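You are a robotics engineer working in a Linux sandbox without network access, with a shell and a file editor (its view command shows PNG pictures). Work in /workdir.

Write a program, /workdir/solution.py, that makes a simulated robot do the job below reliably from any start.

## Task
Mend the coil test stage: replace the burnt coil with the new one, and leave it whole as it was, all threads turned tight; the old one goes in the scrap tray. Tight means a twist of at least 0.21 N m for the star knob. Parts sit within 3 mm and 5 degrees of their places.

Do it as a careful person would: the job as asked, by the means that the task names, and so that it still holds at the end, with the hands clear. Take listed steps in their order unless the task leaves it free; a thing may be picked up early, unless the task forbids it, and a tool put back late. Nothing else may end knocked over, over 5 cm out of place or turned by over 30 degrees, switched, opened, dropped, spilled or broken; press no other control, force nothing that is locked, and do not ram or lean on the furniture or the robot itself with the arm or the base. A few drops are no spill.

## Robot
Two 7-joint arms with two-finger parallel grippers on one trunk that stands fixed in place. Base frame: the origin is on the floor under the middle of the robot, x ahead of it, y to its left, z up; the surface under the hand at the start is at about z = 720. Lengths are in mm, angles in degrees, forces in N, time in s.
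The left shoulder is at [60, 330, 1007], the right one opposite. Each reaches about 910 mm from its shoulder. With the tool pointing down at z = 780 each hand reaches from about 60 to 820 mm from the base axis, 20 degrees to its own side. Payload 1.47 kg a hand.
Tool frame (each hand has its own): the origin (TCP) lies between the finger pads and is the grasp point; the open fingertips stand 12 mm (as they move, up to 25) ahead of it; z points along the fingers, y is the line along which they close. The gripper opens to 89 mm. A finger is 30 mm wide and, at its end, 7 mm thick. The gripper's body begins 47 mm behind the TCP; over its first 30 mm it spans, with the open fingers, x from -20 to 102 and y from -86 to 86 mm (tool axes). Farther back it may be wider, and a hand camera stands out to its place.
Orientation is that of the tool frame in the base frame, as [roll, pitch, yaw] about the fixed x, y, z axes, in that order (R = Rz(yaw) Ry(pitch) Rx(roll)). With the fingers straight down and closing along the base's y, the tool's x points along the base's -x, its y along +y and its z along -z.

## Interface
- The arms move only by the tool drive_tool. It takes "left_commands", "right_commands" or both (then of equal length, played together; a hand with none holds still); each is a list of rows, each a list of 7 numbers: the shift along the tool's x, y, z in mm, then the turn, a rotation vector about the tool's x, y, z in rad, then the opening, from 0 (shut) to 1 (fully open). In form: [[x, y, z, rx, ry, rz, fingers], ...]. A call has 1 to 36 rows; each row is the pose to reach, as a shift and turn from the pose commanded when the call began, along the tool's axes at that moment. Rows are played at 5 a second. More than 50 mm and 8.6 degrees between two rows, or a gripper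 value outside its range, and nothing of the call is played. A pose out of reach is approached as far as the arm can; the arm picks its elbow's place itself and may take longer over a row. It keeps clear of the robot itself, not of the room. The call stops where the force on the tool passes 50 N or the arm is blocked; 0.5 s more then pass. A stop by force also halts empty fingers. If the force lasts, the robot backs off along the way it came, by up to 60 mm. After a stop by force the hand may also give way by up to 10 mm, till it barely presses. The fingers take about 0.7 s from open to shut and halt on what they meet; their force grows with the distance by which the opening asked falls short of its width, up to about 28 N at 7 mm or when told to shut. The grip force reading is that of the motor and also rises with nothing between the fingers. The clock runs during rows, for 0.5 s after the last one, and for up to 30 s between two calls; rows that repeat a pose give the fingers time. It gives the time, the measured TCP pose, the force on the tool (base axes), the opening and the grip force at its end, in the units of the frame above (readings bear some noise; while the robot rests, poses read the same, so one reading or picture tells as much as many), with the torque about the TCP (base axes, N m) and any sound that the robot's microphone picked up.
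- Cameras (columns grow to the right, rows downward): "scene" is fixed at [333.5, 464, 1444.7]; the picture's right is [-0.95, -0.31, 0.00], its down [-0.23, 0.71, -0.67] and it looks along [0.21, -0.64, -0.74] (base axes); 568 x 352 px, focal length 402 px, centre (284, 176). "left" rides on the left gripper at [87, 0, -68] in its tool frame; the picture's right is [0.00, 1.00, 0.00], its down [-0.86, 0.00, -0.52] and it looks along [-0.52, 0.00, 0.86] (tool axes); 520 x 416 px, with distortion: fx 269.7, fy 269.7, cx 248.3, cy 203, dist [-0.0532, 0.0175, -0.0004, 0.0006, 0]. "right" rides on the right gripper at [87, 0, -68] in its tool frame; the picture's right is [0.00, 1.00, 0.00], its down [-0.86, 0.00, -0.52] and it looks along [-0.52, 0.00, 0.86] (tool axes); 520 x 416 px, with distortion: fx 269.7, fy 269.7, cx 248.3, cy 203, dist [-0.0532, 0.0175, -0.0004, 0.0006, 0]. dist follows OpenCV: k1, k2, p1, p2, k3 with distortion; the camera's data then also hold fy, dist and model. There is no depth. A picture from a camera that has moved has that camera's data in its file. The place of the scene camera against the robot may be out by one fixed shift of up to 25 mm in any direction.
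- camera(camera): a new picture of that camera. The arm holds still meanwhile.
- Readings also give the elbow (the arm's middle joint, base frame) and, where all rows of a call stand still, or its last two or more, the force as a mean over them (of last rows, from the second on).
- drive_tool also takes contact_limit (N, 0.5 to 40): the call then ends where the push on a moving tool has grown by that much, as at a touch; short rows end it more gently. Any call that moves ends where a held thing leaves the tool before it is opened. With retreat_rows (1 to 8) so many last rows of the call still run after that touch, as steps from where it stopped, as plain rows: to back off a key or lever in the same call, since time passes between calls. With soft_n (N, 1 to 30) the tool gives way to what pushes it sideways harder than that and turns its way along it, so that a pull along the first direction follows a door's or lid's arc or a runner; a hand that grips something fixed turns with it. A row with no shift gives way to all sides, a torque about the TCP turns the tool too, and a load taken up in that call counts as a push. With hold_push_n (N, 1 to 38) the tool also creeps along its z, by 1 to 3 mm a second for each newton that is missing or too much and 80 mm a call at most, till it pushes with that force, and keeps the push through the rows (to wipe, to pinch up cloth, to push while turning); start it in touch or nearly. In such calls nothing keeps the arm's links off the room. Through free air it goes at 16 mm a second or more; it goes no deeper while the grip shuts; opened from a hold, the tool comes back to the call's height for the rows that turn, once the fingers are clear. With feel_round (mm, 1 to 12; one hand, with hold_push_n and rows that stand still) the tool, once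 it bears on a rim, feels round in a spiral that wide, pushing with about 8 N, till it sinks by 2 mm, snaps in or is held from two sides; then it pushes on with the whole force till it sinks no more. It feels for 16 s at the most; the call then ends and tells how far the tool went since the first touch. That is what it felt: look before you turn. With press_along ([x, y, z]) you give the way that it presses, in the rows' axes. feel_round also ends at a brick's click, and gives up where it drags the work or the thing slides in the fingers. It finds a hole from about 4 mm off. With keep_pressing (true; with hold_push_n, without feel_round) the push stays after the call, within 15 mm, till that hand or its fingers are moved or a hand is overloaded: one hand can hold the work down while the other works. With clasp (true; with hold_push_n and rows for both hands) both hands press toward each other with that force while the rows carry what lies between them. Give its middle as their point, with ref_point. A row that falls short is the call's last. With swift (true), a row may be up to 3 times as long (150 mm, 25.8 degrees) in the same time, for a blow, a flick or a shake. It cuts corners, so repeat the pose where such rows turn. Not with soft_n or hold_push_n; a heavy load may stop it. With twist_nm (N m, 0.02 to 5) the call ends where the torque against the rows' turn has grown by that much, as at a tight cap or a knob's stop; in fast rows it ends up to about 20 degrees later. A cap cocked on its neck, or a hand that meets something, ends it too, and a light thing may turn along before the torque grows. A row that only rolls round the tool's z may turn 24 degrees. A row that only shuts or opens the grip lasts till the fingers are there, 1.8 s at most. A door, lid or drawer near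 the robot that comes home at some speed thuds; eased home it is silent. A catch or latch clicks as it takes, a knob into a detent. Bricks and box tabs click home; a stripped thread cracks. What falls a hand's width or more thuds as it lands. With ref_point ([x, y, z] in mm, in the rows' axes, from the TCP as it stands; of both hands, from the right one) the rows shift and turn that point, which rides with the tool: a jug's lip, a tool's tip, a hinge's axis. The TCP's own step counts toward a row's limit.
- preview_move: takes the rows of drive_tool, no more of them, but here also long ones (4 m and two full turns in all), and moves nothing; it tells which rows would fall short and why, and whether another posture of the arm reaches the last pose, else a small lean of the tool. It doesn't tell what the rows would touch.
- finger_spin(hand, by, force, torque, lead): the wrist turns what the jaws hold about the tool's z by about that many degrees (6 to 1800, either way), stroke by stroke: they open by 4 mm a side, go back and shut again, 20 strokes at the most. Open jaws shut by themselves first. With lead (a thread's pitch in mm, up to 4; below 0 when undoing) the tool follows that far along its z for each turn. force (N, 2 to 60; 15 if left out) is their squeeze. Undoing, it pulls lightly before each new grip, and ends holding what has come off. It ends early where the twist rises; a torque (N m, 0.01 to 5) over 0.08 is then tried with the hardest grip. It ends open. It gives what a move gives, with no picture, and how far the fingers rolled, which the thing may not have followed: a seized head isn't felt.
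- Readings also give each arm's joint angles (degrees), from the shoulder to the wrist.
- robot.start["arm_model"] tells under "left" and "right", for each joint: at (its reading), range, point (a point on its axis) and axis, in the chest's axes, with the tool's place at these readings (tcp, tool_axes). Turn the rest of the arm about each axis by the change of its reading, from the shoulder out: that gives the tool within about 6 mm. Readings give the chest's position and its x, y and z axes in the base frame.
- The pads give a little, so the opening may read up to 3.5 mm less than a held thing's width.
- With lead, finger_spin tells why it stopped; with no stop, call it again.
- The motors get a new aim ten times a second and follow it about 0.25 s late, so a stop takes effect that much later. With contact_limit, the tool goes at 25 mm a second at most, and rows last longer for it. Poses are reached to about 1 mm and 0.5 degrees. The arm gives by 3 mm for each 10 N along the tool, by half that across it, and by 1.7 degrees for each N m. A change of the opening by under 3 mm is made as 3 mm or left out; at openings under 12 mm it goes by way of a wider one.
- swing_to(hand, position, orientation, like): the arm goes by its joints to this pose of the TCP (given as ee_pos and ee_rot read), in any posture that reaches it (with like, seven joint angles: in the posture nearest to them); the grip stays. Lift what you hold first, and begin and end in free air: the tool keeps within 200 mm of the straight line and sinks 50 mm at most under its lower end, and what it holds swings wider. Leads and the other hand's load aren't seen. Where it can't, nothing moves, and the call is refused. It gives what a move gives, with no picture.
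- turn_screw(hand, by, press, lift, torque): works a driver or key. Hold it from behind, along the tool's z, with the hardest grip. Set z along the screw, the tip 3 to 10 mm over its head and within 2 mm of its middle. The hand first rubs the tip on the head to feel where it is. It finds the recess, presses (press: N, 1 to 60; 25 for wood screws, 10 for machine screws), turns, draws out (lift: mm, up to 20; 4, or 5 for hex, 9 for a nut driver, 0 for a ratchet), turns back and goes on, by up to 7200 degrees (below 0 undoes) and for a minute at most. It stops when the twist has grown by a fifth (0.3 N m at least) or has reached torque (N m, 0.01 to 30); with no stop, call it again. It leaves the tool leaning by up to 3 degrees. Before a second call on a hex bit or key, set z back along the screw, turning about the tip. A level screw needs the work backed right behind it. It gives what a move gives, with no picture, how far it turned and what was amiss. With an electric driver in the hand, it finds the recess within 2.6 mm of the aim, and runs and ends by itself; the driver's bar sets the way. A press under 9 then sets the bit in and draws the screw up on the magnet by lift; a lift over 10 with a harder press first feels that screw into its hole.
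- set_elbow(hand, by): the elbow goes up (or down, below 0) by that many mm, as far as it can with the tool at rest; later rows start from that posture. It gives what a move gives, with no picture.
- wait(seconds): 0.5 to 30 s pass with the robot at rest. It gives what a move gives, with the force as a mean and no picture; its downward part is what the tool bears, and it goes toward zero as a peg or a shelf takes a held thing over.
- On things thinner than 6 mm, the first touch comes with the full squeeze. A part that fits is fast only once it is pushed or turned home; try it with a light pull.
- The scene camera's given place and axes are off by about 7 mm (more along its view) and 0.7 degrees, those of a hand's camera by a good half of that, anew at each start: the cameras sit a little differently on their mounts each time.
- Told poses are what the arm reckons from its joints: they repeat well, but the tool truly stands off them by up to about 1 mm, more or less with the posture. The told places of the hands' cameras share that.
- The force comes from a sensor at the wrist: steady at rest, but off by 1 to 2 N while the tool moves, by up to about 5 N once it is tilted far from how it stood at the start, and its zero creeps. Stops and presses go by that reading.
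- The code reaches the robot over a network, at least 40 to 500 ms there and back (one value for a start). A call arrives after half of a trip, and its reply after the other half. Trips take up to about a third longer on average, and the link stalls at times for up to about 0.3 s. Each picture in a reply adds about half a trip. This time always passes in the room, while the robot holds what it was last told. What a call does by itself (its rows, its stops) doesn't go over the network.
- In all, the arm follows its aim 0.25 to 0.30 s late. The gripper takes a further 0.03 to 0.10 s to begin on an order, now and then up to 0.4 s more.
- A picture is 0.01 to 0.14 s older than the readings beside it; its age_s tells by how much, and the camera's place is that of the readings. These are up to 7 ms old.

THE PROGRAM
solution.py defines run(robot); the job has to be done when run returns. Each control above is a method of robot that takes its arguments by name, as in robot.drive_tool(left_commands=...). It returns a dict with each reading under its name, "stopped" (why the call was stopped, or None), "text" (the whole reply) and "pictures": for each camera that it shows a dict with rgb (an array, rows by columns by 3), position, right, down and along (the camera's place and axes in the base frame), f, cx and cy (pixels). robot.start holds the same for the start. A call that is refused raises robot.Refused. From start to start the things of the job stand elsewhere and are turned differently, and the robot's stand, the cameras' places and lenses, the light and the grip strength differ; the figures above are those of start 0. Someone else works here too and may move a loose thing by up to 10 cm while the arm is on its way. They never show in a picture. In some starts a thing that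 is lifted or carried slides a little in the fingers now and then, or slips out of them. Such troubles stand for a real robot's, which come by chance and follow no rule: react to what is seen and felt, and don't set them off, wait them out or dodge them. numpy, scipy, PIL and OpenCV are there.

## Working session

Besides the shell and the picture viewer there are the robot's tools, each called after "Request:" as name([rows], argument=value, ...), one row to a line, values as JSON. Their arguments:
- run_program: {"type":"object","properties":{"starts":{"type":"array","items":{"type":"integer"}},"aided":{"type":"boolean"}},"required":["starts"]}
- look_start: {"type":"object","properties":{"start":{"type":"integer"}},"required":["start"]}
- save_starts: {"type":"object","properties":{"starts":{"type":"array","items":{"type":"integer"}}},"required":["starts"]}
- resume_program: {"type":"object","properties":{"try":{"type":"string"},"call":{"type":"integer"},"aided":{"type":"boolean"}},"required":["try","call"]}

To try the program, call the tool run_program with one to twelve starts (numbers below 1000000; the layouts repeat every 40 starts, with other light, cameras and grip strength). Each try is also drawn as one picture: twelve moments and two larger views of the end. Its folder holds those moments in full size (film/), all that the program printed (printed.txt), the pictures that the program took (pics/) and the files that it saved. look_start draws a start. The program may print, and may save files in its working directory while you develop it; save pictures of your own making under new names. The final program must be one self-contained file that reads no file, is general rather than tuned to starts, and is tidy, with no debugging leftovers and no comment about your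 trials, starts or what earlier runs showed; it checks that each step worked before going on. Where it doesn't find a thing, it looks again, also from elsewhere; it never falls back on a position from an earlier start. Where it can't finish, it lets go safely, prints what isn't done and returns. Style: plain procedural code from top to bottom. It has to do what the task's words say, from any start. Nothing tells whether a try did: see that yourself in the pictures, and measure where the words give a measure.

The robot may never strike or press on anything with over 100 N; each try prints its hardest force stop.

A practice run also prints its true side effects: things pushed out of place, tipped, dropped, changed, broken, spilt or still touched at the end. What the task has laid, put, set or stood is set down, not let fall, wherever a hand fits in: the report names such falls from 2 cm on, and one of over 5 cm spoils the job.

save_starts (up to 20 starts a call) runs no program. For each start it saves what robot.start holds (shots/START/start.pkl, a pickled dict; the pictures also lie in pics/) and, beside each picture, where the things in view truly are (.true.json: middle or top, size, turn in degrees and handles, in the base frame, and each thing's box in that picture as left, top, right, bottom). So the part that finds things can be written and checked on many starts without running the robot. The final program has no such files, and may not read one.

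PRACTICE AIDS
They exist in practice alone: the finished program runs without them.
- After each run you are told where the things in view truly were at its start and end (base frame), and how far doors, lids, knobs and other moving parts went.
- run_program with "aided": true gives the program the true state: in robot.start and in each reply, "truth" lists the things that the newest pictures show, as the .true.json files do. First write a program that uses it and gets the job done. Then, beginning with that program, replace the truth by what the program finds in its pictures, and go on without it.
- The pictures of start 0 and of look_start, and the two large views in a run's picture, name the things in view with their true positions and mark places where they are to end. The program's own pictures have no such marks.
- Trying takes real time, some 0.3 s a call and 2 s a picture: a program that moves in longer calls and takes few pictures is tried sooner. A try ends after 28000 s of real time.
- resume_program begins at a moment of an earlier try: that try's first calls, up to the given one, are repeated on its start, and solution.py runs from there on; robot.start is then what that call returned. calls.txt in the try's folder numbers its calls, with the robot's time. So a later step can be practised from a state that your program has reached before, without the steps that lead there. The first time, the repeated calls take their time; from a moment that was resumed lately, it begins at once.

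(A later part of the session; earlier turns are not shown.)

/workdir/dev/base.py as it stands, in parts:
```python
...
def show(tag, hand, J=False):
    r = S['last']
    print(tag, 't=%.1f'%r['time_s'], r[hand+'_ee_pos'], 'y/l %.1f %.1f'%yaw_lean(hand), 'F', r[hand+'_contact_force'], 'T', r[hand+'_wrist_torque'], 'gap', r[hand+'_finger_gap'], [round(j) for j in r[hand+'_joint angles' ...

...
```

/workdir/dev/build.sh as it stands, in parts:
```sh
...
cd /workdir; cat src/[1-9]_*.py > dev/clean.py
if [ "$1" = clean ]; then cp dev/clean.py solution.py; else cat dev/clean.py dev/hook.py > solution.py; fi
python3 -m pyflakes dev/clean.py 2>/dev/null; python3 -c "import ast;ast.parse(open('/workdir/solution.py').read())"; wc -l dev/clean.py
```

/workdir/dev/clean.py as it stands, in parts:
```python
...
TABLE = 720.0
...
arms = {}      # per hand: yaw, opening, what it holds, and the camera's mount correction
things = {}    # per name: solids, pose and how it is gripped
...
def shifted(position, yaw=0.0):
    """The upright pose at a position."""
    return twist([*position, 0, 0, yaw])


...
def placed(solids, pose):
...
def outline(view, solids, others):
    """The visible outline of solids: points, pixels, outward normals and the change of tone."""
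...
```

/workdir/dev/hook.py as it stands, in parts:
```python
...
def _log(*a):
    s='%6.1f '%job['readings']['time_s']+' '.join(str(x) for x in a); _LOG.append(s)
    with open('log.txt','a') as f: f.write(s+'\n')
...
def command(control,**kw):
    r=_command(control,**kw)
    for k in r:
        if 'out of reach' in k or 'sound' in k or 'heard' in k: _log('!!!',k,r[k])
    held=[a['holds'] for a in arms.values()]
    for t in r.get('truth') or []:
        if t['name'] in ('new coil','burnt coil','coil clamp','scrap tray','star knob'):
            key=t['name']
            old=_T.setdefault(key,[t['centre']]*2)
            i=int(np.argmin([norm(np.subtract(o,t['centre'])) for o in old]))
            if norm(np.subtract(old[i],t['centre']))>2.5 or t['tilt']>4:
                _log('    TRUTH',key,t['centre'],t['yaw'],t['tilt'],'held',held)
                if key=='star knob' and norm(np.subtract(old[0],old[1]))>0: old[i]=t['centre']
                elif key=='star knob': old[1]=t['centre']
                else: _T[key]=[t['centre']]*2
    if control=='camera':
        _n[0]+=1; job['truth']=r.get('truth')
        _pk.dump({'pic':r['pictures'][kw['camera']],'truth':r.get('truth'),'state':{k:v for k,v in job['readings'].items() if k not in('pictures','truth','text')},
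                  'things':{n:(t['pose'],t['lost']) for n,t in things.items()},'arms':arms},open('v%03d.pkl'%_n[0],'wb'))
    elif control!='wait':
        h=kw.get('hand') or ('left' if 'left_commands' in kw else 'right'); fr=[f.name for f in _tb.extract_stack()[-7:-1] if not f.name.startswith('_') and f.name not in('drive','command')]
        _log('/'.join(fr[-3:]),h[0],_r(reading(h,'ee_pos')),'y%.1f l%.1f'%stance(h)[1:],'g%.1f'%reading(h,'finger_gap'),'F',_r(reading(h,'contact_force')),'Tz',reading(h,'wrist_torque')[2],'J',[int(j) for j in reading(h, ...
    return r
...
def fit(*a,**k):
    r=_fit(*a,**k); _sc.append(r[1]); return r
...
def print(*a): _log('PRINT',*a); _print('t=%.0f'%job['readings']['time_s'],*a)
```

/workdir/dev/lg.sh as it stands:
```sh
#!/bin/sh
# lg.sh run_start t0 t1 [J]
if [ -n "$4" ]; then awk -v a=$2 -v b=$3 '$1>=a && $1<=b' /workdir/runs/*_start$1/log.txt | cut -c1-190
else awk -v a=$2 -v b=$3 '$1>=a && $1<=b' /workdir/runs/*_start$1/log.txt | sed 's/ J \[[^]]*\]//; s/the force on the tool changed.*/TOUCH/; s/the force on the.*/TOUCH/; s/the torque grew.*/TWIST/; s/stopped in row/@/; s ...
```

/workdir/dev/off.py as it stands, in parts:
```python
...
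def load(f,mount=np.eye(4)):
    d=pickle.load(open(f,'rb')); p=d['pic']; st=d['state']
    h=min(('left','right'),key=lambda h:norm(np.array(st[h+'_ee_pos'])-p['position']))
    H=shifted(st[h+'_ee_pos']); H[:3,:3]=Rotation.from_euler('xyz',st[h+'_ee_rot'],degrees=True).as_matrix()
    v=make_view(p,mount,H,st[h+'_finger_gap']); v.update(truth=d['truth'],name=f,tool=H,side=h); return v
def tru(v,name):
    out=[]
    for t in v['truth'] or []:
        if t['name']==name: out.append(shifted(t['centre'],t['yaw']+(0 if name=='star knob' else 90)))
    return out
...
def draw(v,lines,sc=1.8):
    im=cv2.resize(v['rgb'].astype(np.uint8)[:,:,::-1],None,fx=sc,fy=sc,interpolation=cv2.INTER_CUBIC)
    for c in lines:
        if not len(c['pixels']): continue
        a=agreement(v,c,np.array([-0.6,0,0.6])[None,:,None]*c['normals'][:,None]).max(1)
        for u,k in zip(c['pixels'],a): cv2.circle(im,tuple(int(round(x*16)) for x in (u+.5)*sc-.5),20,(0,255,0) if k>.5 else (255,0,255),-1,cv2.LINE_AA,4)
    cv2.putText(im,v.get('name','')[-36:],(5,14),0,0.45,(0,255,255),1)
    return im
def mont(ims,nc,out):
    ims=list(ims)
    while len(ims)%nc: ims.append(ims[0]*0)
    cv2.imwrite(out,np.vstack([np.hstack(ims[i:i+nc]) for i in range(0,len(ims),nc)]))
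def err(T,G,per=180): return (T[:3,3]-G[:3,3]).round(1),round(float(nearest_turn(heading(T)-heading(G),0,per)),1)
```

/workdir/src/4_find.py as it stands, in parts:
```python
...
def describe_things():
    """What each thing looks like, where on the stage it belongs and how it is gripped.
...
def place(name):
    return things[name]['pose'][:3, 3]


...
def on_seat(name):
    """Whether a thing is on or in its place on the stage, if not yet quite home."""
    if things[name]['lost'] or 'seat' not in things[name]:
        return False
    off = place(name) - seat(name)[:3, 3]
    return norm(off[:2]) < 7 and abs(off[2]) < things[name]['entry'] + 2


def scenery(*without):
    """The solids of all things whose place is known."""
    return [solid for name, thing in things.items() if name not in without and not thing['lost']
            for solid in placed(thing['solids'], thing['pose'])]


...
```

```bash
cd /workdir; dev/lg.sh 153 495 545; echo; dev/lg.sh 127 1060 1105; echo; dev/lg.sh 143 436 465
```

```text
 495.5     TRUTH star knob [385.0, 0.0, 729.0] 129.0 0 held [None, None]
 495.5     TRUTH star knob [385.0, 59.0, 729.0] 64.0 0 held [None, None]
 495.5 set_down/let_go/open_fingers r [382.7, 59.7, 751.6] y-180.0 l-12.2 g44.5 F [0.4, 0.2, 0.5] Tz -0.02 
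 496.9     TRUTH star knob [385.0, 0.0, 729.0] 129.0 0 held [None, None]
 496.9     TRUTH star knob [385.0, 59.0, 729.0] 64.0 0 held [None, None]
 496.9 set_down/let_go/move r [381.9, 60.0, 796.6] y-179.9 l-12.0 g44.5 F [0.5, 0.3, 0.5] Tz -0.02 
 497.9     TRUTH star knob [385.0, 0.0, 729.0] 129.0 0 held [None, None]
 497.9     TRUTH star knob [385.0, 59.0, 729.0] 64.0 0 held [None, None]
 497.9     TRUTH star knob [385.0, 0.0, 729.0] 129.0 0 held [None, None]
 497.9     TRUTH star knob [385.0, 59.0, 729.0] 64.0 0 held [None, None]
 497.9 LOOK v017 right stage ([666.1, 0.3], 0.03)
 497.9   SEE refit far knob True 0.94 ([385.6, 59.6, 729.0], -78.7, 'tilt', 0.0) ('TRUE', [385.0, 59.0, 729.0], 64.0, 0)
 499.3     TRUTH star knob [385.0, 0.0, 729.0] 129.0 0 held [None, None]
 499.3     TRUTH star knob [385.0, 59.0, 729.0] 64.0 0 held [None, None]
 499.3 travel/cross_to/move r [382.2, 59.9, 865.4] y-180.0 l-11.9 g44.5 F [0.4, 0.3, 0.4] Tz -0.03 
 501.5     TRUTH star knob [385.0, 0.0, 729.0] 129.0 0 held [None, None]
 501.5     TRUTH star knob [385.0, 59.0, 729.0] 64.0 0 held [None, None]
 501.5 travel/cross_to/move r [666.5, 0.1, 869.0] y-179.8 l-0.2 g44.5 F [0.3, 0.6, 0.9] Tz -0.01 
 502.4     TRUTH star knob [385.0, 0.0, 729.0] 129.0 0 held [None, None]
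 502.4     TRUTH star knob [385.0, 59.0, 729.0] 64.0 0 held [None, None]
 502.4 travel/cross_to/move r [666.0, 0.5, 866.0] y-180.3 l0.2 g44.5 F [0.5, 0.0, 0.3] Tz -0.01 
 503.6     TRUTH star knob [385.0, 0.0, 729.0] 129.0 0 held [None, None]
 503.6     TRUTH star knob [385.0, 59.0, 729.0] 64.0 0 held [None, None]
 503.6 pick/hover_over/open_fingers r [666.0, 0.5, 866.0] y-180.3 l0.2 g80.4 F [0.4, 0.0, 0.6] Tz -0.01 
 504.7     TRUTH star knob [385.0, 0.0, 729.0] 129.0 0 held [None, None]
 504.7     TRUTH star knob [385.0, 59.0, 729.0] 64.0 0 held [None, None]
 504.7     TRUTH star knob [385.0, 0.0, 729.0] 129.0 0 held [None, None]
 504.7     TRUTH star knob [385.0, 59.0, 729.0] 64.0 0 held [None, None]
 504.7 LOOK v018 right stage ([665.7, 0.3], 0.06)
 504.7   SEE refit clamp True 0.83 ([665.6, 0.4, 799.0], -0.0, 'tilt', 0.0) ('TRUE', [665.0, 0.0, 799.0], -90.0, 0)
 506.2     TRUTH star knob [385.0, 0.0, 729.0] 129.0 0 held [None, None]
 506.2     TRUTH star knob [385.0, 59.0, 729.0] 64.0 0 held [None, None]
 506.2 pick/come_down/open_fingers r [666.0, 0.4, 866.0] y-180.3 l0.2 g33.9 F [0.4, 0.2, 0.4] Tz -0.01 
 507.6     TRUTH star knob [385.0, 0.0, 729.0] 129.0 0 held [None, None]
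 507.6     TRUTH star knob [385.0, 59.0, 729.0] 64.0 0 held [None, None]
 507.6 come_down/cross_to/move r [665.4, 0.1, 847.5] y-179.8 l-0.3 g33.9 F [0.3, 0.2, 0.3] Tz -0.01 
 509.4     TRUTH star knob [385.0, 0.0, 729.0] 129.0 0 held [None, None]
 509.4     TRUTH star knob [385.0, 59.0, 729.0] 64.0 0 held [None, None]
 509.4 come_down/cross_to/move r [665.6, 0.4, 821.5] y-180.3 l0.1 g33.9 F [0.4, 0.4, 0.4] Tz -0.01 
 510.5     TRUTH star knob [385.0, 0.0, 729.0] 129.0 0 held [None, None]
 510.5     TRUTH star knob [385.0, 59.0, 729.0] 64.0 0 held [None, None]
 511.9     TRUTH star knob [385.0, 0.0, 729.0] 129.0 0 held [None, None]
 511.9     TRUTH star knob [385.0, 59.0, 729.0] 64.0 0 held [None, None]
 511.9 park/pick/close_on r [665.6, 0.4, 821.6] y-180.3 l0.1 g14.0 F [0.5, 0.2, 0.5] Tz 0.0 
 513.7     TRUTH coil clamp [665.0, 0.0, 820.0] -90.0 0 held ['clamp', None]
 513.7     TRUTH star knob [385.0, 0.0, 729.0] 129.0 0 held ['clamp', None]
 513.7     TRUTH star knob [385.0, 59.0, 729.0] 64.0 0 held ['clamp', None]
 513.7 pick/lift/move r [665.8, 0.3, 842.3] y-180.3 l0.1 g14.0 F [0.4, 0.3, -0.1] Tz -0.02 
 514.7     TRUTH coil clamp [665.0, 0.0, 840.0] -90.0 0 held ['clamp', None]
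 514.7     TRUTH star knob [385.0, 0.0, 729.0] 129.0 0 held ['clamp', None]
 514.7     TRUTH star knob [385.0, 59.0, 729.0] 64.0 0 held ['clamp', None]
 514.7 set_down/cross_to/move r [665.6, 0.1, 862.1] y-180.3 l0.1 g14.0 F [0.5, 0.2, 0.1] Tz -0.02 
 516.5     TRUTH coil clamp [465.0, -70.0, 840.0] -90.0 1 held ['clamp', None]
 516.5     TRUTH star knob [385.0, 0.0, 729.0] 129.0 0 held ['clamp', None]
 516.5     TRUTH star knob [385.0, 59.0, 729.0] 64.0 0 held ['clamp', None]
 516.5 set_down/cross_to/move r [465.1, -69.6, 861.8] y-179.8 l0.1 g14.0 F [0.6, 0.0, 0.0] Tz -0.01 
 520.5     TRUTH coil clamp [465.0, -70.0, 759.0] -90.0 0 held ['clamp', None]
 520.5     TRUTH star knob [385.0, 0.0, 729.0] 129.0 0 held ['clamp', None]
 520.5     TRUTH star knob [385.0, 59.0, 729.0] 64.0 0 held ['clamp', None]
 520.5 set_down/cross_to/move r [466.3, -69.7, 780.8] y-179.8 l0.3 g14.0 F [0.3, 0.1, 0.0] Tz -0.02 
 521.5     TRUTH star knob [385.0, 0.0, 729.0] 129.0 0 held ['clamp', None]
 521.5     TRUTH star knob [385.0, 59.0, 729.0] 64.0 0 held ['clamp', None]
 521.5     TRUTH star knob [385.0, 0.0, 729.0] 129.0 0 held ['clamp', None]
 521.5     TRUTH star knob [385.0, 59.0, 729.0] 64.0 0 held ['clamp', None]
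 521.5   SEE refit clamp False 0.60 ([466.3, -69.6, 758.5], 0.5, 'tilt', 0.2) ('TRUE', [465.0, -70.0, 759.0], -90.0, 0)
 521.5 LOOK v019 right stage ([665.7, 0.3], 0.06)
 521.5 PRINT Trouble: the clamp doesn't sit in the fingers as it should.
 522.9     TRUTH coil clamp [465.0, -71.0, 839.0] -90.0 0 held ['clamp', None]
 522.9     TRUTH star knob [385.0, 0.0, 729.0] 129.0 0 held ['clamp', None]
 522.9     TRUTH star knob [385.0, 59.0, 729.0] 64.0 0 held ['clamp', None]
 522.9 set_down/cross_to/move r [465.7, -70.5, 861.2] y-179.8 l0.4 g14.0 F [0.2, 0.2, -0.2] Tz -0.01 
 524.1     TRUTH coil clamp [486.0, -170.0, 839.0] -90.0 0 held ['clamp', None]
 524.1     TRUTH star knob [385.0, 0.0, 729.0] 129.0 0 held ['clamp', None]
 524.1     TRUTH star knob [385.0, 59.0, 729.0] 64.0 0 held ['clamp', None]
 524.1 set_down/cross_to/move r [486.4, -169.4, 861.3] y-180.1 l-0.0 g14.0 F [0.3, 0.3, 0.3] Tz -0.01 
 528.1     TRUTH coil clamp [485.0, -171.0, 758.0] -90.0 0 held ['clamp', None]
 528.1     TRUTH star knob [385.0, 0.0, 729.0] 129.0 0 held ['clamp', None]
 528.1     TRUTH star knob [385.0, 59.0, 729.0] 64.0 0 held ['clamp', None]
 528.1 set_down/cross_to/move r [485.7, -170.9, 780.5] y-180.1 l-0.2 g14.0 F [0.5, 0.3, 0.3] Tz -0.02 
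 529.1     TRUTH star knob [385.0, 0.0, 729.0] 129.0 0 held ['clamp', None]
 529.1     TRUTH star knob [385.0, 59.0, 729.0] 64.0 0 held ['clamp', None]
 529.1     TRUTH star knob [385.0, 0.0, 729.0] 129.0 0 held ['clamp', None]
 529.1     TRUTH star knob [385.0, 59.0, 729.0] 64.0 0 held ['clamp', None]
 529.1   SEE refit clamp True 0.62 ([486.1, -171.0, 759.1], -0.1, 'tilt', 0.6) ('TRUE', [485.0, -171.0, 759.0], -90.0, 0)
 529.1 LOOK v020 right stage ([665.7, 0.3], 0.06)
 530.6     TRUTH coil clamp [485.0, -169.0, 740.0] -90.0 0 held ['clamp', None]
 530.6     TRUTH star knob [385.0, 0.0, 729.0] 129.0 0 held ['clamp', None]
 530.6     TRUTH star knob [385.0, 59.0, 729.0] 64.0 0 held ['clamp', None]
 530.6 touch_down/cross_to/move r [485.6, -168.9, 762.1] y-180.1 l0.5 g14.0 F [0.6, 0.1, -0.2] Tz -0.01 
 531.7     TRUTH star knob [385.0, 0.0, 729.0] 129.0 0 held ['clamp', None]
 531.7     TRUTH star knob [385.0, 59.0, 729.0] 64.0 0 held ['clamp', None]
 533.9     TRUTH coil clamp [485.0, -170.0, 733.0] -90.0 0 held ['clamp', None]
 533.9     TRUTH star knob [385.0, 0.0, 729.0] 129.0 0 held ['clamp', None]
 533.9     TRUTH star knob [385.0, 59.0, 729.0] 64.0 0 held ['clamp', None]
 533.9 set_down/touch_down/move r [486.2, -169.2, 755.0] y-179.6 l0.2 g14.0 F [0.4, 0.3, 0.9] Tz -0.01 @ 8 TOUCH
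 535.1     TRUTH star knob [385.0, 0.0, 729.0] 129.0 0 held [None, None]
 535.1     TRUTH star knob [385.0, 59.0, 729.0] 64.0 0 held [None, None]
 535.1 set_down/let_go/open_fingers r [486.2, -169.2, 755.1] y-179.6 l0.3 g33.9 F [0.5, 0.0, 0.5] Tz -0.02 
 536.5     TRUTH star knob [385.0, 0.0, 729.0] 129.0 0 held [None, None]
 536.5     TRUTH star knob [385.0, 59.0, 729.0] 64.0 0 held [None, None]
 536.5 set_down/let_go/move r [486.1, -169.4, 800.3] y-179.6 l0.5 g33.9 F [0.3, 0.1, 0.2] Tz -0.01 
 537.6     TRUTH star knob [385.0, 0.0, 729.0] 129.0 0 held [None, None]
 537.6     TRUTH star knob [385.0, 59.0, 729.0] 64.0 0 held [None, None]
 537.6     TRUTH star knob [385.0, 0.0, 729.0] 129.0 0 held [None, None]
 537.6     TRUTH star knob [385.0, 59.0, 729.0] 64.0 0 held [None, None]
 537.6 LOOK v021 right stage ([665.7, 0.3], 0.06)
 537.6   SEE refit clamp False 0.56 ([486.4, -169.6, 733.0], 0.4, 'tilt', 0.0) ('TRUE', [485.0, -170.0, 733.0], -90.0, 0)
 537.6 PRINT While setting down: the clamp isn't where it was set down.
 538.9     TRUTH star knob [385.0, 0.0, 729.0] 129.0 0 held [None, None]
 538.9     TRUTH star knob [385.0, 59.0, 729.0] 64.0 0 held [None, None]
 538.9 travel/cross_to/move r [486.2, -169.5, 866.0] y-179.6 l0.4 g33.9 F [0.6, 0.4, 0.0] Tz -0.01 
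 540.1     TRUTH star knob [385.0, 0.0, 729.0] 129.0 0 held [None, None]
 540.1     TRUTH star knob [385.0, 59.0, 729.0] 64.0 0 held [None, None]
 540.1 travel/cross_to/move r [486.7, -169.0, 909.9] y-159.7 l0.1 g33.9 F [0.3, 0.1, 0.2] Tz -0.01 
 540.9     TRUTH star knob [385.0, 0.0, 729.0] 129.0 0 held [None, None]
 540.9     TRUTH star knob [385.0, 59.0, 729.0] 64.0 0 held [None, None]
 540.9 travel/cross_to/move r [486.5, -169.8, 909.8] y-159.2 l0.2 g33.9 F [0.5, 0.3, 0.7] Tz -0.02 
 542.3     TRUTH star knob [385.0, 0.0, 729.0] 129.0 0 held [None, None]
 542.3     TRUTH star knob [385.0, 59.0, 729.0] 64.0 0 held [None, None]
 542.3 hover_over/search/open_fingers r [485.7, -170.0, 910.0] y-159.2 l0.2 g88.8 F [0.5, 0.2, 0.5] Tz -0.02 
 543.3     TRUTH star knob [385.0, 0.0, 729.0] 129.0 0 held [None, None]
 543.3     TRUTH star knob [385.0, 59.0, 729.0] 64.0 0 held [None, None]
 543.3     TRUTH star knob [385.0, 0.0, 729.0] 129.0 0 held [None, None]
 543.3     TRUTH star knob [385.0, 59.0, 729.0] 64.0 0 held [None, None]
 543.3 LOOK v022 right stage ([665.7, 0.3], 0.06)
 543.3   SEE spot clamp True 0.66 ([489.7, -168.3, 745.0], 0.6, 'tilt', 0.0) ('TRUE', [485.0, -170.0, 733.0], -90.0, 0)

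1060.2 LOOK v033 right stage ([664.7, -50.3], -0.06)
1060.2   SEE refit far knob True 0.96 ([717.9, -50.4, 803.0], -36.6, 'tilt', 0.0) ('TRUE', [718.0, -50.0, 803.0], -109.0, 0)
1060.2 PRINT The far knob is tight at 0.36 N m.
1063.9 travel/cross_to/move r [385.8, -49.5, 865.7] y-140.3 l-0.0 g43.6 F [-0.3, 0.5, 0.1] Tz 0.02 
1067.9 travel/cross_to/move r [386.1, -50.6, 795.0] y-140.4 l-0.0 g43.6 F [0.0, 0.3, 0.2] Tz 0.03 
1069.8 pick/hover_over/open_fingers r [386.1, -50.6, 795.2] y-140.4 l-0.0 g79.6 F [-0.1, 0.6, 0.2] Tz 0.02 
1071.2 LOOK v034 right stage ([664.7, -50.3], -0.06)
1071.2   SEE refit near knob True 0.95 ([385.7, -50.5, 729.0], -87.6, 'tilt', 0.0) ('TRUE', [386.0, -50.0, 729.0], 129.0, 0)
1073.5 pick/come_down/open_fingers r [386.1, -50.6, 795.2] y-140.4 l-0.0 g43.6 F [-0.3, 0.4, 0.1] Tz 0.03 
1075.4     TRUTH star knob [424.0, -116.0, 729.0] 129.0 0 held [None, None]
1075.4 come_down/cross_to/move r [385.4, -50.8, 775.1] y-141.1 l0.3 g43.6 F [-0.2, 0.5, 0.0] Tz 0.03 
1077.4 come_down/cross_to/move r [386.0, -49.9, 750.2] y-141.6 l-0.3 g43.6 F [0.1, 0.4, -0.2] Tz 0.03 
1080.6 mount/pick/close_on r [386.0, -49.9, 750.3] y-141.6 l-0.3 g0.0 F [-0.2, 0.6, -0.1] Tz 0.03 
1082.6 pick/close_on/open_fingers r [386.0, -49.9, 750.3] y-141.6 l-0.3 g43.6 F [0.0, 0.7, -0.1] Tz 0.03 
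1082.6 PRINT Trouble: the fingers missed the near knob.
1084.1 travel/cross_to/move r [385.4, -50.1, 794.9] y-141.6 l0.1 g43.6 F [-0.1, 0.5, -0.4] Tz 0.02 
1085.9 pick/hover_over/open_fingers r [385.5, -50.1, 795.2] y-141.6 l0.2 g79.6 F [-0.2, 0.8, -0.4] Tz 0.02 
1087.4 LOOK v035 right stage ([664.7, -50.3], -0.06)
1087.4   SEE refit near knob False 0.03 ([385.7, -50.5, 729.0], -87.6, 'tilt', 0.0) ('TRUE', [424.0, -116.0, 729.0], 129.0, 0)
1087.4   SEE spot near knob False 0.00 ([385.7, -50.5, 729.0], -87.6, 'tilt', 0.0) ('TRUE', [424.0, -116.0, 729.0], 129.0, 0)
1089.7 travel/cross_to/move r [385.2, -50.5, 910.2] y-139.5 l-0.2 g79.6 F [0.0, 0.4, 0.1] Tz 0.01 
1091.4 hover_over/search/open_fingers r [385.3, -50.4, 910.2] y-139.5 l-0.1 g88.8 F [-0.2, 0.5, -0.1] Tz 0.02 
1092.8 LOOK v036 right stage ([664.7, -50.3], -0.06)
1092.8   SEE spot near knob True 0.91 ([423.6, -117.2, 729.0], -13.8, 'tilt', 0.0) ('TRUE', [424.0, -116.0, 729.0], 129.0, 0)
1095.5 travel/cross_to/move r [424.2, -118.1, 865.4] y-139.9 l0.0 g88.8 F [-0.1, 0.8, -0.5] Tz 0.02 
1099.5 travel/cross_to/move r [423.6, -117.2, 795.0] y-139.9 l0.0 g88.8 F [-0.2, 0.7, -0.3] Tz 0.02 
1101.1 pick/hover_over/open_fingers r [423.4, -117.3, 794.9] y-139.9 l0.0 g79.6 F [-0.2, 0.6, 0.0] Tz 0.03 
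1102.6 LOOK v037 right stage ([664.7, -50.3], -0.06)
1102.6   SEE refit near knob True 0.97 ([423.4, -117.1, 729.0], -16.0, 'tilt', 0.0) ('TRUE', [424.0, -116.0, 729.0], 129.0, 0)

 436.7     TRUTH star knob [335.0, -99.0, 729.0] 130.0 0 held [None, None]
 436.7     TRUTH star knob [336.0, -38.0, 729.0] 130.0 0 held [None, None]
 438.2     TRUTH star knob [335.0, -99.0, 729.0] 130.0 0 held [None, None]
 438.2     TRUTH star knob [336.0, -38.0, 729.0] 130.0 0 held [None, None]
 438.2 mount/pick/close_on r [657.4, -351.4, 773.7] y-148.2 l-0.5 g43.9 F [0.6, 0.1, -0.3] Tz 0.0 
 440.5     TRUTH new coil [657.0, -352.0, 775.0] -58.0 1 held ['new coil', None]
 440.5     TRUTH star knob [335.0, -99.0, 729.0] 130.0 0 held ['new coil', None]
 440.5     TRUTH star knob [336.0, -38.0, 729.0] 130.0 0 held ['new coil', None]
 440.5 pick/lift/move r [657.6, -351.4, 803.8] y-148.2 l-0.2 g43.9 F [0.4, 0.1, -2.0] Tz 0.0 
 441.6     TRUTH new coil [657.0, -352.0, 850.0] -58.0 1 held ['new coil', None]
 441.6     TRUTH star knob [335.0, -99.0, 729.0] 130.0 0 held ['new coil', None]
 441.6     TRUTH star knob [336.0, -38.0, 729.0] 130.0 0 held ['new coil', None]
 441.6 travel/cross_to/move r [657.0, -351.5, 878.6] y-148.2 l-0.1 g43.9 F [0.3, 0.3, -2.7] Tz 0.0 
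 443.3 !!! heard thud
 443.3     TRUTH new coil [648.0, -302.0, 745.0] -63.0 0 held ['new coil', None]
 443.3     TRUTH star knob [335.0, -99.0, 729.0] 130.0 0 held ['new coil', None]
 443.3     TRUTH star knob [336.0, -38.0, 729.0] 130.0 0 held ['new coil', None]
 443.3 travel/cross_to/move r [638.1, -234.2, 880.2] y-163.1 l-0.5 g0.0 F [0.3, -0.1, -0.3] Tz 0.0 @ 4 the held thing left the tool; the commanded 
 445.0     TRUTH star knob [335.0, -99.0, 729.0] 130.0 0 held [None, None]
 445.0     TRUTH star knob [336.0, -38.0, 729.0] 130.0 0 held [None, None]
 445.0 cross_to/move/open_fingers r [638.0, -234.1, 880.2] y-163.1 l-0.6 g64.5 F [0.4, 0.0, -0.3] Tz 0.0 
 445.0 PRINT Trouble: the new coil slipped out of the fingers.
 446.1     TRUTH star knob [335.0, -99.0, 729.0] 130.0 0 held [None, None]
 446.1     TRUTH star knob [336.0, -38.0, 729.0] 130.0 0 held [None, None]
 446.1 travel/cross_to/move r [637.1, -233.6, 910.1] y-170.5 l-0.0 g64.5 F [0.3, 0.1, -0.4] Tz 0.0 
 447.4     TRUTH star knob [335.0, -99.0, 729.0] 130.0 0 held [None, None]
 447.4     TRUTH star knob [336.0, -38.0, 729.0] 130.0 0 held [None, None]
 447.4 hover_over/search/open_fingers r [637.6, -234.0, 910.3] y-170.5 l-0.0 g88.9 F [0.2, 0.1, -0.5] Tz 0.0 
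 448.5     TRUTH star knob [335.0, -99.0, 729.0] 130.0 0 held [None, None]
 448.5     TRUTH star knob [336.0, -38.0, 729.0] 130.0 0 held [None, None]
 448.5     TRUTH star knob [335.0, -99.0, 729.0] 130.0 0 held [None, None]
 448.5     TRUTH star knob [336.0, -38.0, 729.0] 130.0 0 held [None, None]
 448.5 LOOK v026 right stage ([616.1, -100.6], -0.24)
 448.5   SEE spot new coil True 0.98 ([648.9, -303.3, 745.0], 26.2, 'tilt', 0.0) ('TRUE', [648.0, -302.0, 745.0], -63.0, 0)
 451.2     TRUTH star knob [335.0, -99.0, 729.0] 130.0 0 held [None, None]
 451.2     TRUTH star knob [336.0, -38.0, 729.0] 130.0 0 held [None, None]
 451.2 travel/cross_to/move r [649.4, -302.8, 865.5] y-153.8 l0.1 g88.9 F [0.6, 0.6, -0.6] Tz 0.0 
 453.9     TRUTH star knob [335.0, -99.0, 729.0] 130.0 0 held [None, None]
 453.9     TRUTH star knob [336.0, -38.0, 729.0] 130.0 0 held [None, None]
 453.9 travel/cross_to/move r [648.7, -304.2, 819.0] y-154.0 l0.1 g88.9 F [0.3, 0.1, -0.4] Tz 0.0 
 455.2     TRUTH star knob [335.0, -99.0, 729.0] 130.0 0 held [None, None]
 455.2     TRUTH star knob [336.0, -38.0, 729.0] 130.0 0 held [None, None]
 455.2 pick/hover_over/open_fingers r [648.6, -304.2, 818.9] y-154.0 l0.1 g80.1 F [0.3, 0.1, -0.4] Tz 0.0 
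 456.4     TRUTH star knob [335.0, -99.0, 729.0] 130.0 0 held [None, None]
 456.4     TRUTH star knob [336.0, -38.0, 729.0] 130.0 0 held [None, None]
 456.4     TRUTH star knob [335.0, -99.0, 729.0] 130.0 0 held [None, None]
 456.4     TRUTH star knob [336.0, -38.0, 729.0] 130.0 0 held [None, None]
 456.4 LOOK v027 right stage ([616.1, -100.6], -0.24)
 456.4   SEE refit new coil True 0.92 ([649.0, -303.0, 745.0], 26.3, 'tilt', 0.0) ('TRUE', [648.0, -302.0, 745.0], -63.0, 0)
 457.9     TRUTH star knob [335.0, -99.0, 729.0] 130.0 0 held [None, None]
 457.9     TRUTH star knob [336.0, -38.0, 729.0] 130.0 0 held [None, None]
 457.9 pick/come_down/open_fingers r [648.6, -304.2, 818.9] y-154.0 l0.1 g64.0 F [0.3, 0.1, -0.4] Tz 0.0 
 459.6     TRUTH star knob [335.0, -99.0, 729.0] 130.0 0 held [None, None]
 459.6     TRUTH star knob [336.0, -38.0, 729.0] 130.0 0 held [None, None]
 459.6 come_down/cross_to/move r [649.4, -303.1, 798.4] y-153.5 l-0.2 g64.0 F [0.5, 0.0, -0.3] Tz 0.0 
 461.3     TRUTH star knob [335.0, -99.0, 729.0] 130.0 0 held [None, None]
 461.3     TRUTH star knob [336.0, -38.0, 729.0] 130.0 0 held [None, None]
 461.3 come_down/cross_to/move r [648.7, -302.9, 773.2] y-153.9 l0.2 g64.0 F [0.3, -0.2, -0.4] Tz 0.0 
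 462.4     TRUTH star knob [335.0, -99.0, 729.0] 130.0 0 held [None, None]
 462.4     TRUTH star knob [336.0, -38.0, 729.0] 130.0 0 held [None, None]
 464.6     TRUTH star knob [335.0, -99.0, 729.0] 130.0 0 held [None, None]
 464.6     TRUTH star knob [336.0, -38.0, 729.0] 130.0 0 held [None, None]
 464.6 mount/pick/close_on r [648.7, -302.8, 773.3] y-153.9 l0.1 g43.9 F [0.3, -0.2, -0.3] Tz 0.01 
```

```bash
cd /workdir; export OMP_NUM_THREADS=1 OPENBLAS_NUM_THREADS=1; sed -i 's/| sed .s\/ J /| grep -v "TRUTH star" &/' dev/lg.sh; grep "SEE" runs/013_start135/log.txt | sed -n '13,22p' | cut -c1-150
cat > dev/show.py <<'E'
# show.py out.png scale ncols run:vNNN:name ...   draws the thing at its true pose (refitted) with per-point agreement
exec(open('/workdir/dev/off.py').read())
TN={'near knob':'star knob','far knob':'star knob','clamp':'coil clamp','tray':'scrap tray'}
def restore(f):
    d=pickle.load(open(f,'rb')); describe_things()
    for n,(P,l) in d['things'].items(): things[n].update(pose=P,lost=l)
    arms.clear(); arms.update(d['arms'])
    v=load(f); v=load(f,arms[v['side']]['mount']); return v
if __name__=='__main__':
  ims=[]
  for a in sys.argv[4:]:
    s,n,name=a.split(':'); f=glob.glob(f'/workdir/runs/*_start{s}/v{int(n):03d}.pkl')[-1]
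    v=restore(f); lines=[]
    for G in tru(v,TN.get(name,name)):
        if 'knob' in name and norm(G[:3,3]-place(name))>45: continue
        if name=='tray': G[2,3]=TABLE
        P,sc=fit(v,things[name]['solids'],G,scenery(name),(3,3,1,.01,.01,3),search=6); print(a,round(sc,2),err(P,G))
        lines.append(outline(v,placed(things[name]['solids'],P),scenery(name)))
    ims.append(draw(v,lines,float(sys.argv[2])))
  mont(ims,int(sys.argv[3]),sys.argv[1])
E
python3 dev/show.py pics/g.png 1.25 2 "135:28:burnt coil" "135:27:burnt coil" 153:19:clamp 153:21:clamp
```

```text
 479.9   SEE refit clamp True 0.88 ([496.1, -158.7, 733.0], -0.2, 'tilt', 0.0) ('TRUE', [496.0, -160.0, 733.0], -90.0, 0)
 487.4   SEE refit burnt coil False 0.57 ([665.3, -48.7, 761.0], -0.0, 'tilt', 0.0) ('TRUE', [665.0, -50.0, 761.0], -90.0, 0)
 487.4   SEE spot burnt coil True 0.61 ([651.1, -49.3, 745.0], 1.9, 'tilt', 0.0) ('TRUE', [665.0, -50.0, 761.0], -90.0, 0)
 495.4   SEE refit burnt coil False 0.41 ([651.1, -49.3, 745.0], 1.9, 'tilt', 0.0) ('TRUE', [665.0, -50.0, 761.0], -90.0, 0)
 495.4   SEE spot burnt coil False 0.50 ([651.1, -49.3, 745.0], 1.9, 'tilt', 0.0) ('TRUE', [665.0, -50.0, 761.0], -90.0, 0)
 502.0   SEE spot burnt coil False 0.58 ([651.1, -49.3, 745.0], 1.9, 'tilt', 0.0) ('TRUE', [665.0, -50.0, 761.0], -90.0, 0)
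 508.6   SEE spot burnt coil True 0.63 ([664.9, -50.5, 745.0], -90.9, 'tilt', 0.0) ('TRUE', [665.0, -50.0, 761.0], -90.0, 0)
 516.1   SEE refit burnt coil False 0.47 ([664.9, -50.6, 745.0], -90.9, 'tilt', 0.0) ('TRUE', [665.0, -50.0, 761.0], -90.0, 0)
 516.1   SEE spot burnt coil False 0.56 ([664.9, -50.6, 745.0], -90.9, 'tilt', 0.0) ('TRUE', [665.0, -50.0, 761.0], -90.0, 0)
 523.6   SEE spot burnt coil True 0.63 ([669.9, -52.8, 757.0], -91.5, 'tilt', 0.0) ('TRUE', [665.0, -50.0, 761.0], -90.0, 0)
135:28:burnt coil 0.5 (array([-2. ,  2.6,  0. ]), 1.0)
135:27:burnt coil 0.44 (array([ 3.8,  2.6, -0. ]), -0.6)
153:19:clamp 0.53 (array([-0.8, -0. , -0.1]), 0.4)
153:21:clamp 0.58 (array([1.6, 0.7, 0.2]), 0.3)
```

View /workdir/pics/g.png

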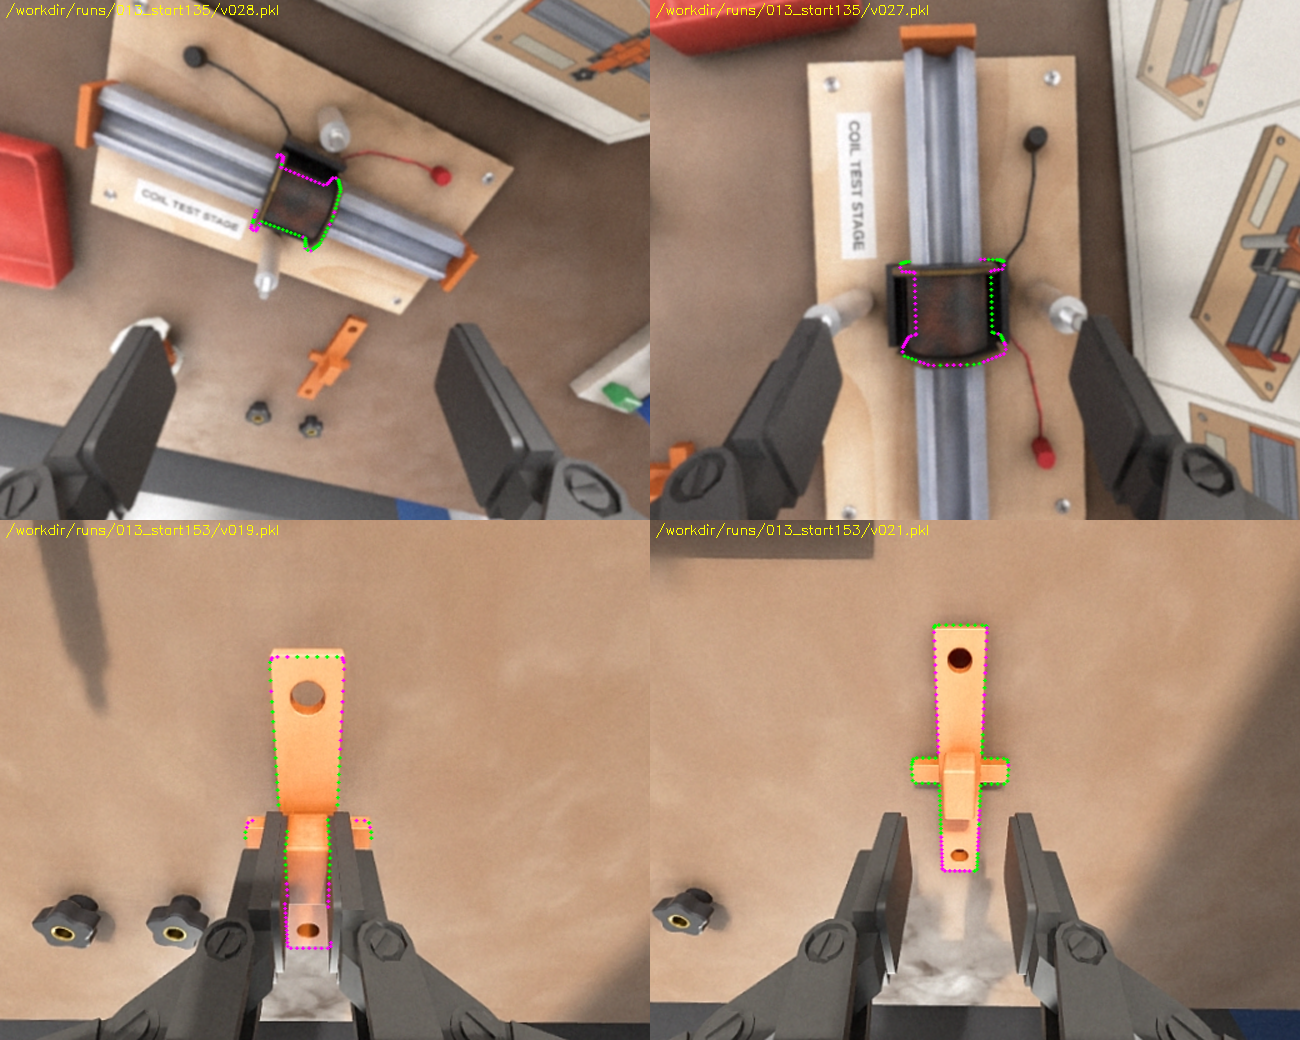

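```bash
cd /workdir; export OMP_NUM_THREADS=1 OPENBLAS_NUM_THREADS=1; python3 - <<'E'
p='dev/hook.py'; s=open(p).read()
a=s.index("    held=[a['holds']"); b=s.index("    if control=='camera':")
s=s[:a]+'''    held=[a['holds'] for a in arms.values() if a['holds']]
    for t in r.get('truth') or []:
        key=t['name']
        if key in ('new coil','burnt coil','coil clamp','scrap tray','star knob'):
            old=_T.setdefault(key,[]); c=np.array([*t['centre'],t['tilt']])
            if min([norm(o-c) for o in old[-(6 if key=='star knob' else 1):]],default=9)>3:
                old.append(c)
                if not (held and held[0][-4:] in key and t['tilt']<4) or 'left the' in (r.get('stopped') or ''): _log('    TRUTH',key,t['centre'],t['yaw'],t['tilt'],'held',held)
            elif key=='star knob':
                i=int(np.argmin([norm(o-c) for o in old])); old.append(old.pop(i))
'''+s[b:]
open(p,'w').write(s)
E
cat > dev/bench.py <<'E'
# collects fitted true poses for every logged picture
exec(open('/workdir/dev/show.py').read().split("if __name__")[0])
def true_world(f):
    """view with things set to their true poses (where the truth lists them)"""
    v=restore(f)
    if things['stage']['pose'] is None: return v,[]
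    names=[]
    for name in ('new coil','burnt coil','clamp','tray','near knob','far knob'):
        Gs=[(shifted(t['centre'],t['yaw']+(0 if 'knob' in name else 90)),t) for t in v['truth'] or [] if t['name']==TN.get(name,name)]
        if 'knob' in name: Gs=[g for g in Gs if things[name]['pose'] is not None and norm(g[0][:3,3]-place(name))<15]
        if not Gs or Gs[0][1]['tilt']>5: continue
        G=Gs[0][0]
        if name=='tray': G[2,3]=TABLE
        things[name].update(pose=G,lost=False); names.append(name)
    return v,names
def state(name):
    if name in [a['holds'] for a in arms.values()]: return 'held'
    return 'seat' if on_seat(name) else 'table'
if __name__=='__main__':
    out=[]
    for f in sorted(sum([glob.glob(f'/workdir/runs/{p}/v*.pkl') for p in sys.argv[2:]],[])):
        v,names=true_world(f)
        if not names or not arms[v['side']]['calibrated']: continue
        for n in names:
            d=norm(place(n)-v['camera'][:3,3]); o=scenery(n)
            if d>330 or (n=='burnt coil' or n=='new coil') and on_seat(n) and on_seat('clamp'): continue
            P,sc=fit(v,things[n]['solids'],things[n]['pose'],o,(3,3,1,.01,.01,3),search=6)
            if sc>0:
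                L=outline(v,placed(things[n]['solids'],P),o)
                if L['shown']>(0.3 if state(n)=='held' else 0.75): out.append(dict(f=f,name=n,state=state(n),d=d,P=P,sc=sc,err=err(P,things[n]['pose'])))
    pickle.dump(out,open(sys.argv[1],'wb'))
E
(time python3 dev/bench.py dev/pos_a.pkl '012_*' '013_start1[23]*' ) 2>&1 | grep real & python3 dev/bench.py dev/pos_b.pkl '013_start1[45]*'; wait
python3 - <<'E'
import pickle,numpy as np
P=pickle.load(open('/workdir/dev/pos_a.pkl','rb'))+pickle.load(open('/workdir/dev/pos_b.pkl','rb'))
G={}
for p in P: G.setdefault((p['name'].replace('near ','').replace('far ',''),p['state']),[]).append(p)
for k,v in sorted(G.items()):
    s=np.array([p['sc'] for p in v]); w=min(v,key=lambda p:p['sc'])
    print(k,len(v),np.percentile(s,[0,5,25,50]).round(2),w['f'][14:],round(w['d']))
E
```

```text
real	0m21.979s
('burnt coil', 'held') 19 [0.69 0.73 0.77 0.83] 012_start81/v023.pkl 140
('burnt coil', 'seat') 42 [0.36 0.41 0.48 0.57] 013_start135/v051.pkl 232
('burnt coil', 'table') 10 [0.72 0.72 0.72 0.76] 013_start151/v024.pkl 162
('clamp', 'held') 28 [0.53 0.61 0.66 0.81] 013_start153/v019.pkl 122
('clamp', 'seat') 76 [0.76 0.85 0.91 0.95] 013_start153/v012.pkl 129
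('clamp', 'table') 48 [0.47 0.5  0.54 0.85] 013_start153/v023.pkl 171
('knob', 'held') 46 [0.59 0.75 0.86 0.95] 013_start143/v016.pkl 123
('knob', 'seat') 63 [0.62 0.73 0.89 0.96] 013_start148/v036.pkl 173
('knob', 'table') 126 [0.18 0.7  0.94 0.97] 013_start131/v019.pkl 239
('new coil', 'held') 10 [0.68 0.7  0.73 0.78] 013_start143/v028.pkl 128
('new coil', 'seat') 20 [0.71 0.85 0.92 0.94] 013_start143/v031.pkl 178
('new coil', 'table') 24 [0.83 0.89 0.92 0.95] 013_start157/v012.pkl 257
('tray', 'table') 30 [0.82 0.83 0.89 0.91] 013_start143/v022.pkl 240
```

```bash
cd /workdir; export OMP_NUM_THREADS=1 OPENBLAS_NUM_THREADS=1; cat > dev/weak.py <<'E'
exec(open('/workdir/dev/bench.py').read().split("if __name__=='__main__':\n    out")[0])
P=sum([pickle.load(open(f,'rb')) for f in glob.glob('/workdir/dev/pos_*.pkl')],[])
def crop(v,L,sc=2.6,R=62):
    im=draw(v,[L],sc); c=((L['pixels'].min(0)+L['pixels'].max(0))/2*sc).astype(int); r=int(R*sc)
    span=(L['pixels'].max(0)-L['pixels'].min(0)).max()*sc/2+20; r=int(max(r,span))
    im=cv2.copyMakeBorder(im,r,r,r,r,0)[c[1]:c[1]+2*r,c[0]:c[0]+2*r]
    return cv2.resize(im,(320,320),interpolation=cv2.INTER_AREA)
if __name__=='__main__':
    seen=set(); ims=[]
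    for p in sorted(P,key=lambda p:p['sc']):
        k=(p['name'][-4:],p['state'],p['f'].split('/')[-2])
        if k in seen or (p['name'],p['state'])==('burnt coil','seat'): continue
        seen.add(k); v,_=true_world(p['f']); L=outline(v,placed(things[p['name']]['solids'],p['P']),scenery(p['name']))
        im=crop(v,L); cv2.putText(im,'%s %s %.2f'%(p['f'][23:-4],p['state'],p['sc']),(4,14),0,.5,(0,255,255),1); ims.append(im)
        if len(ims)==16: break
    mont(ims,4,'pics/g.png')
E
python3 dev/weak.py
```

```text
(no output)
```

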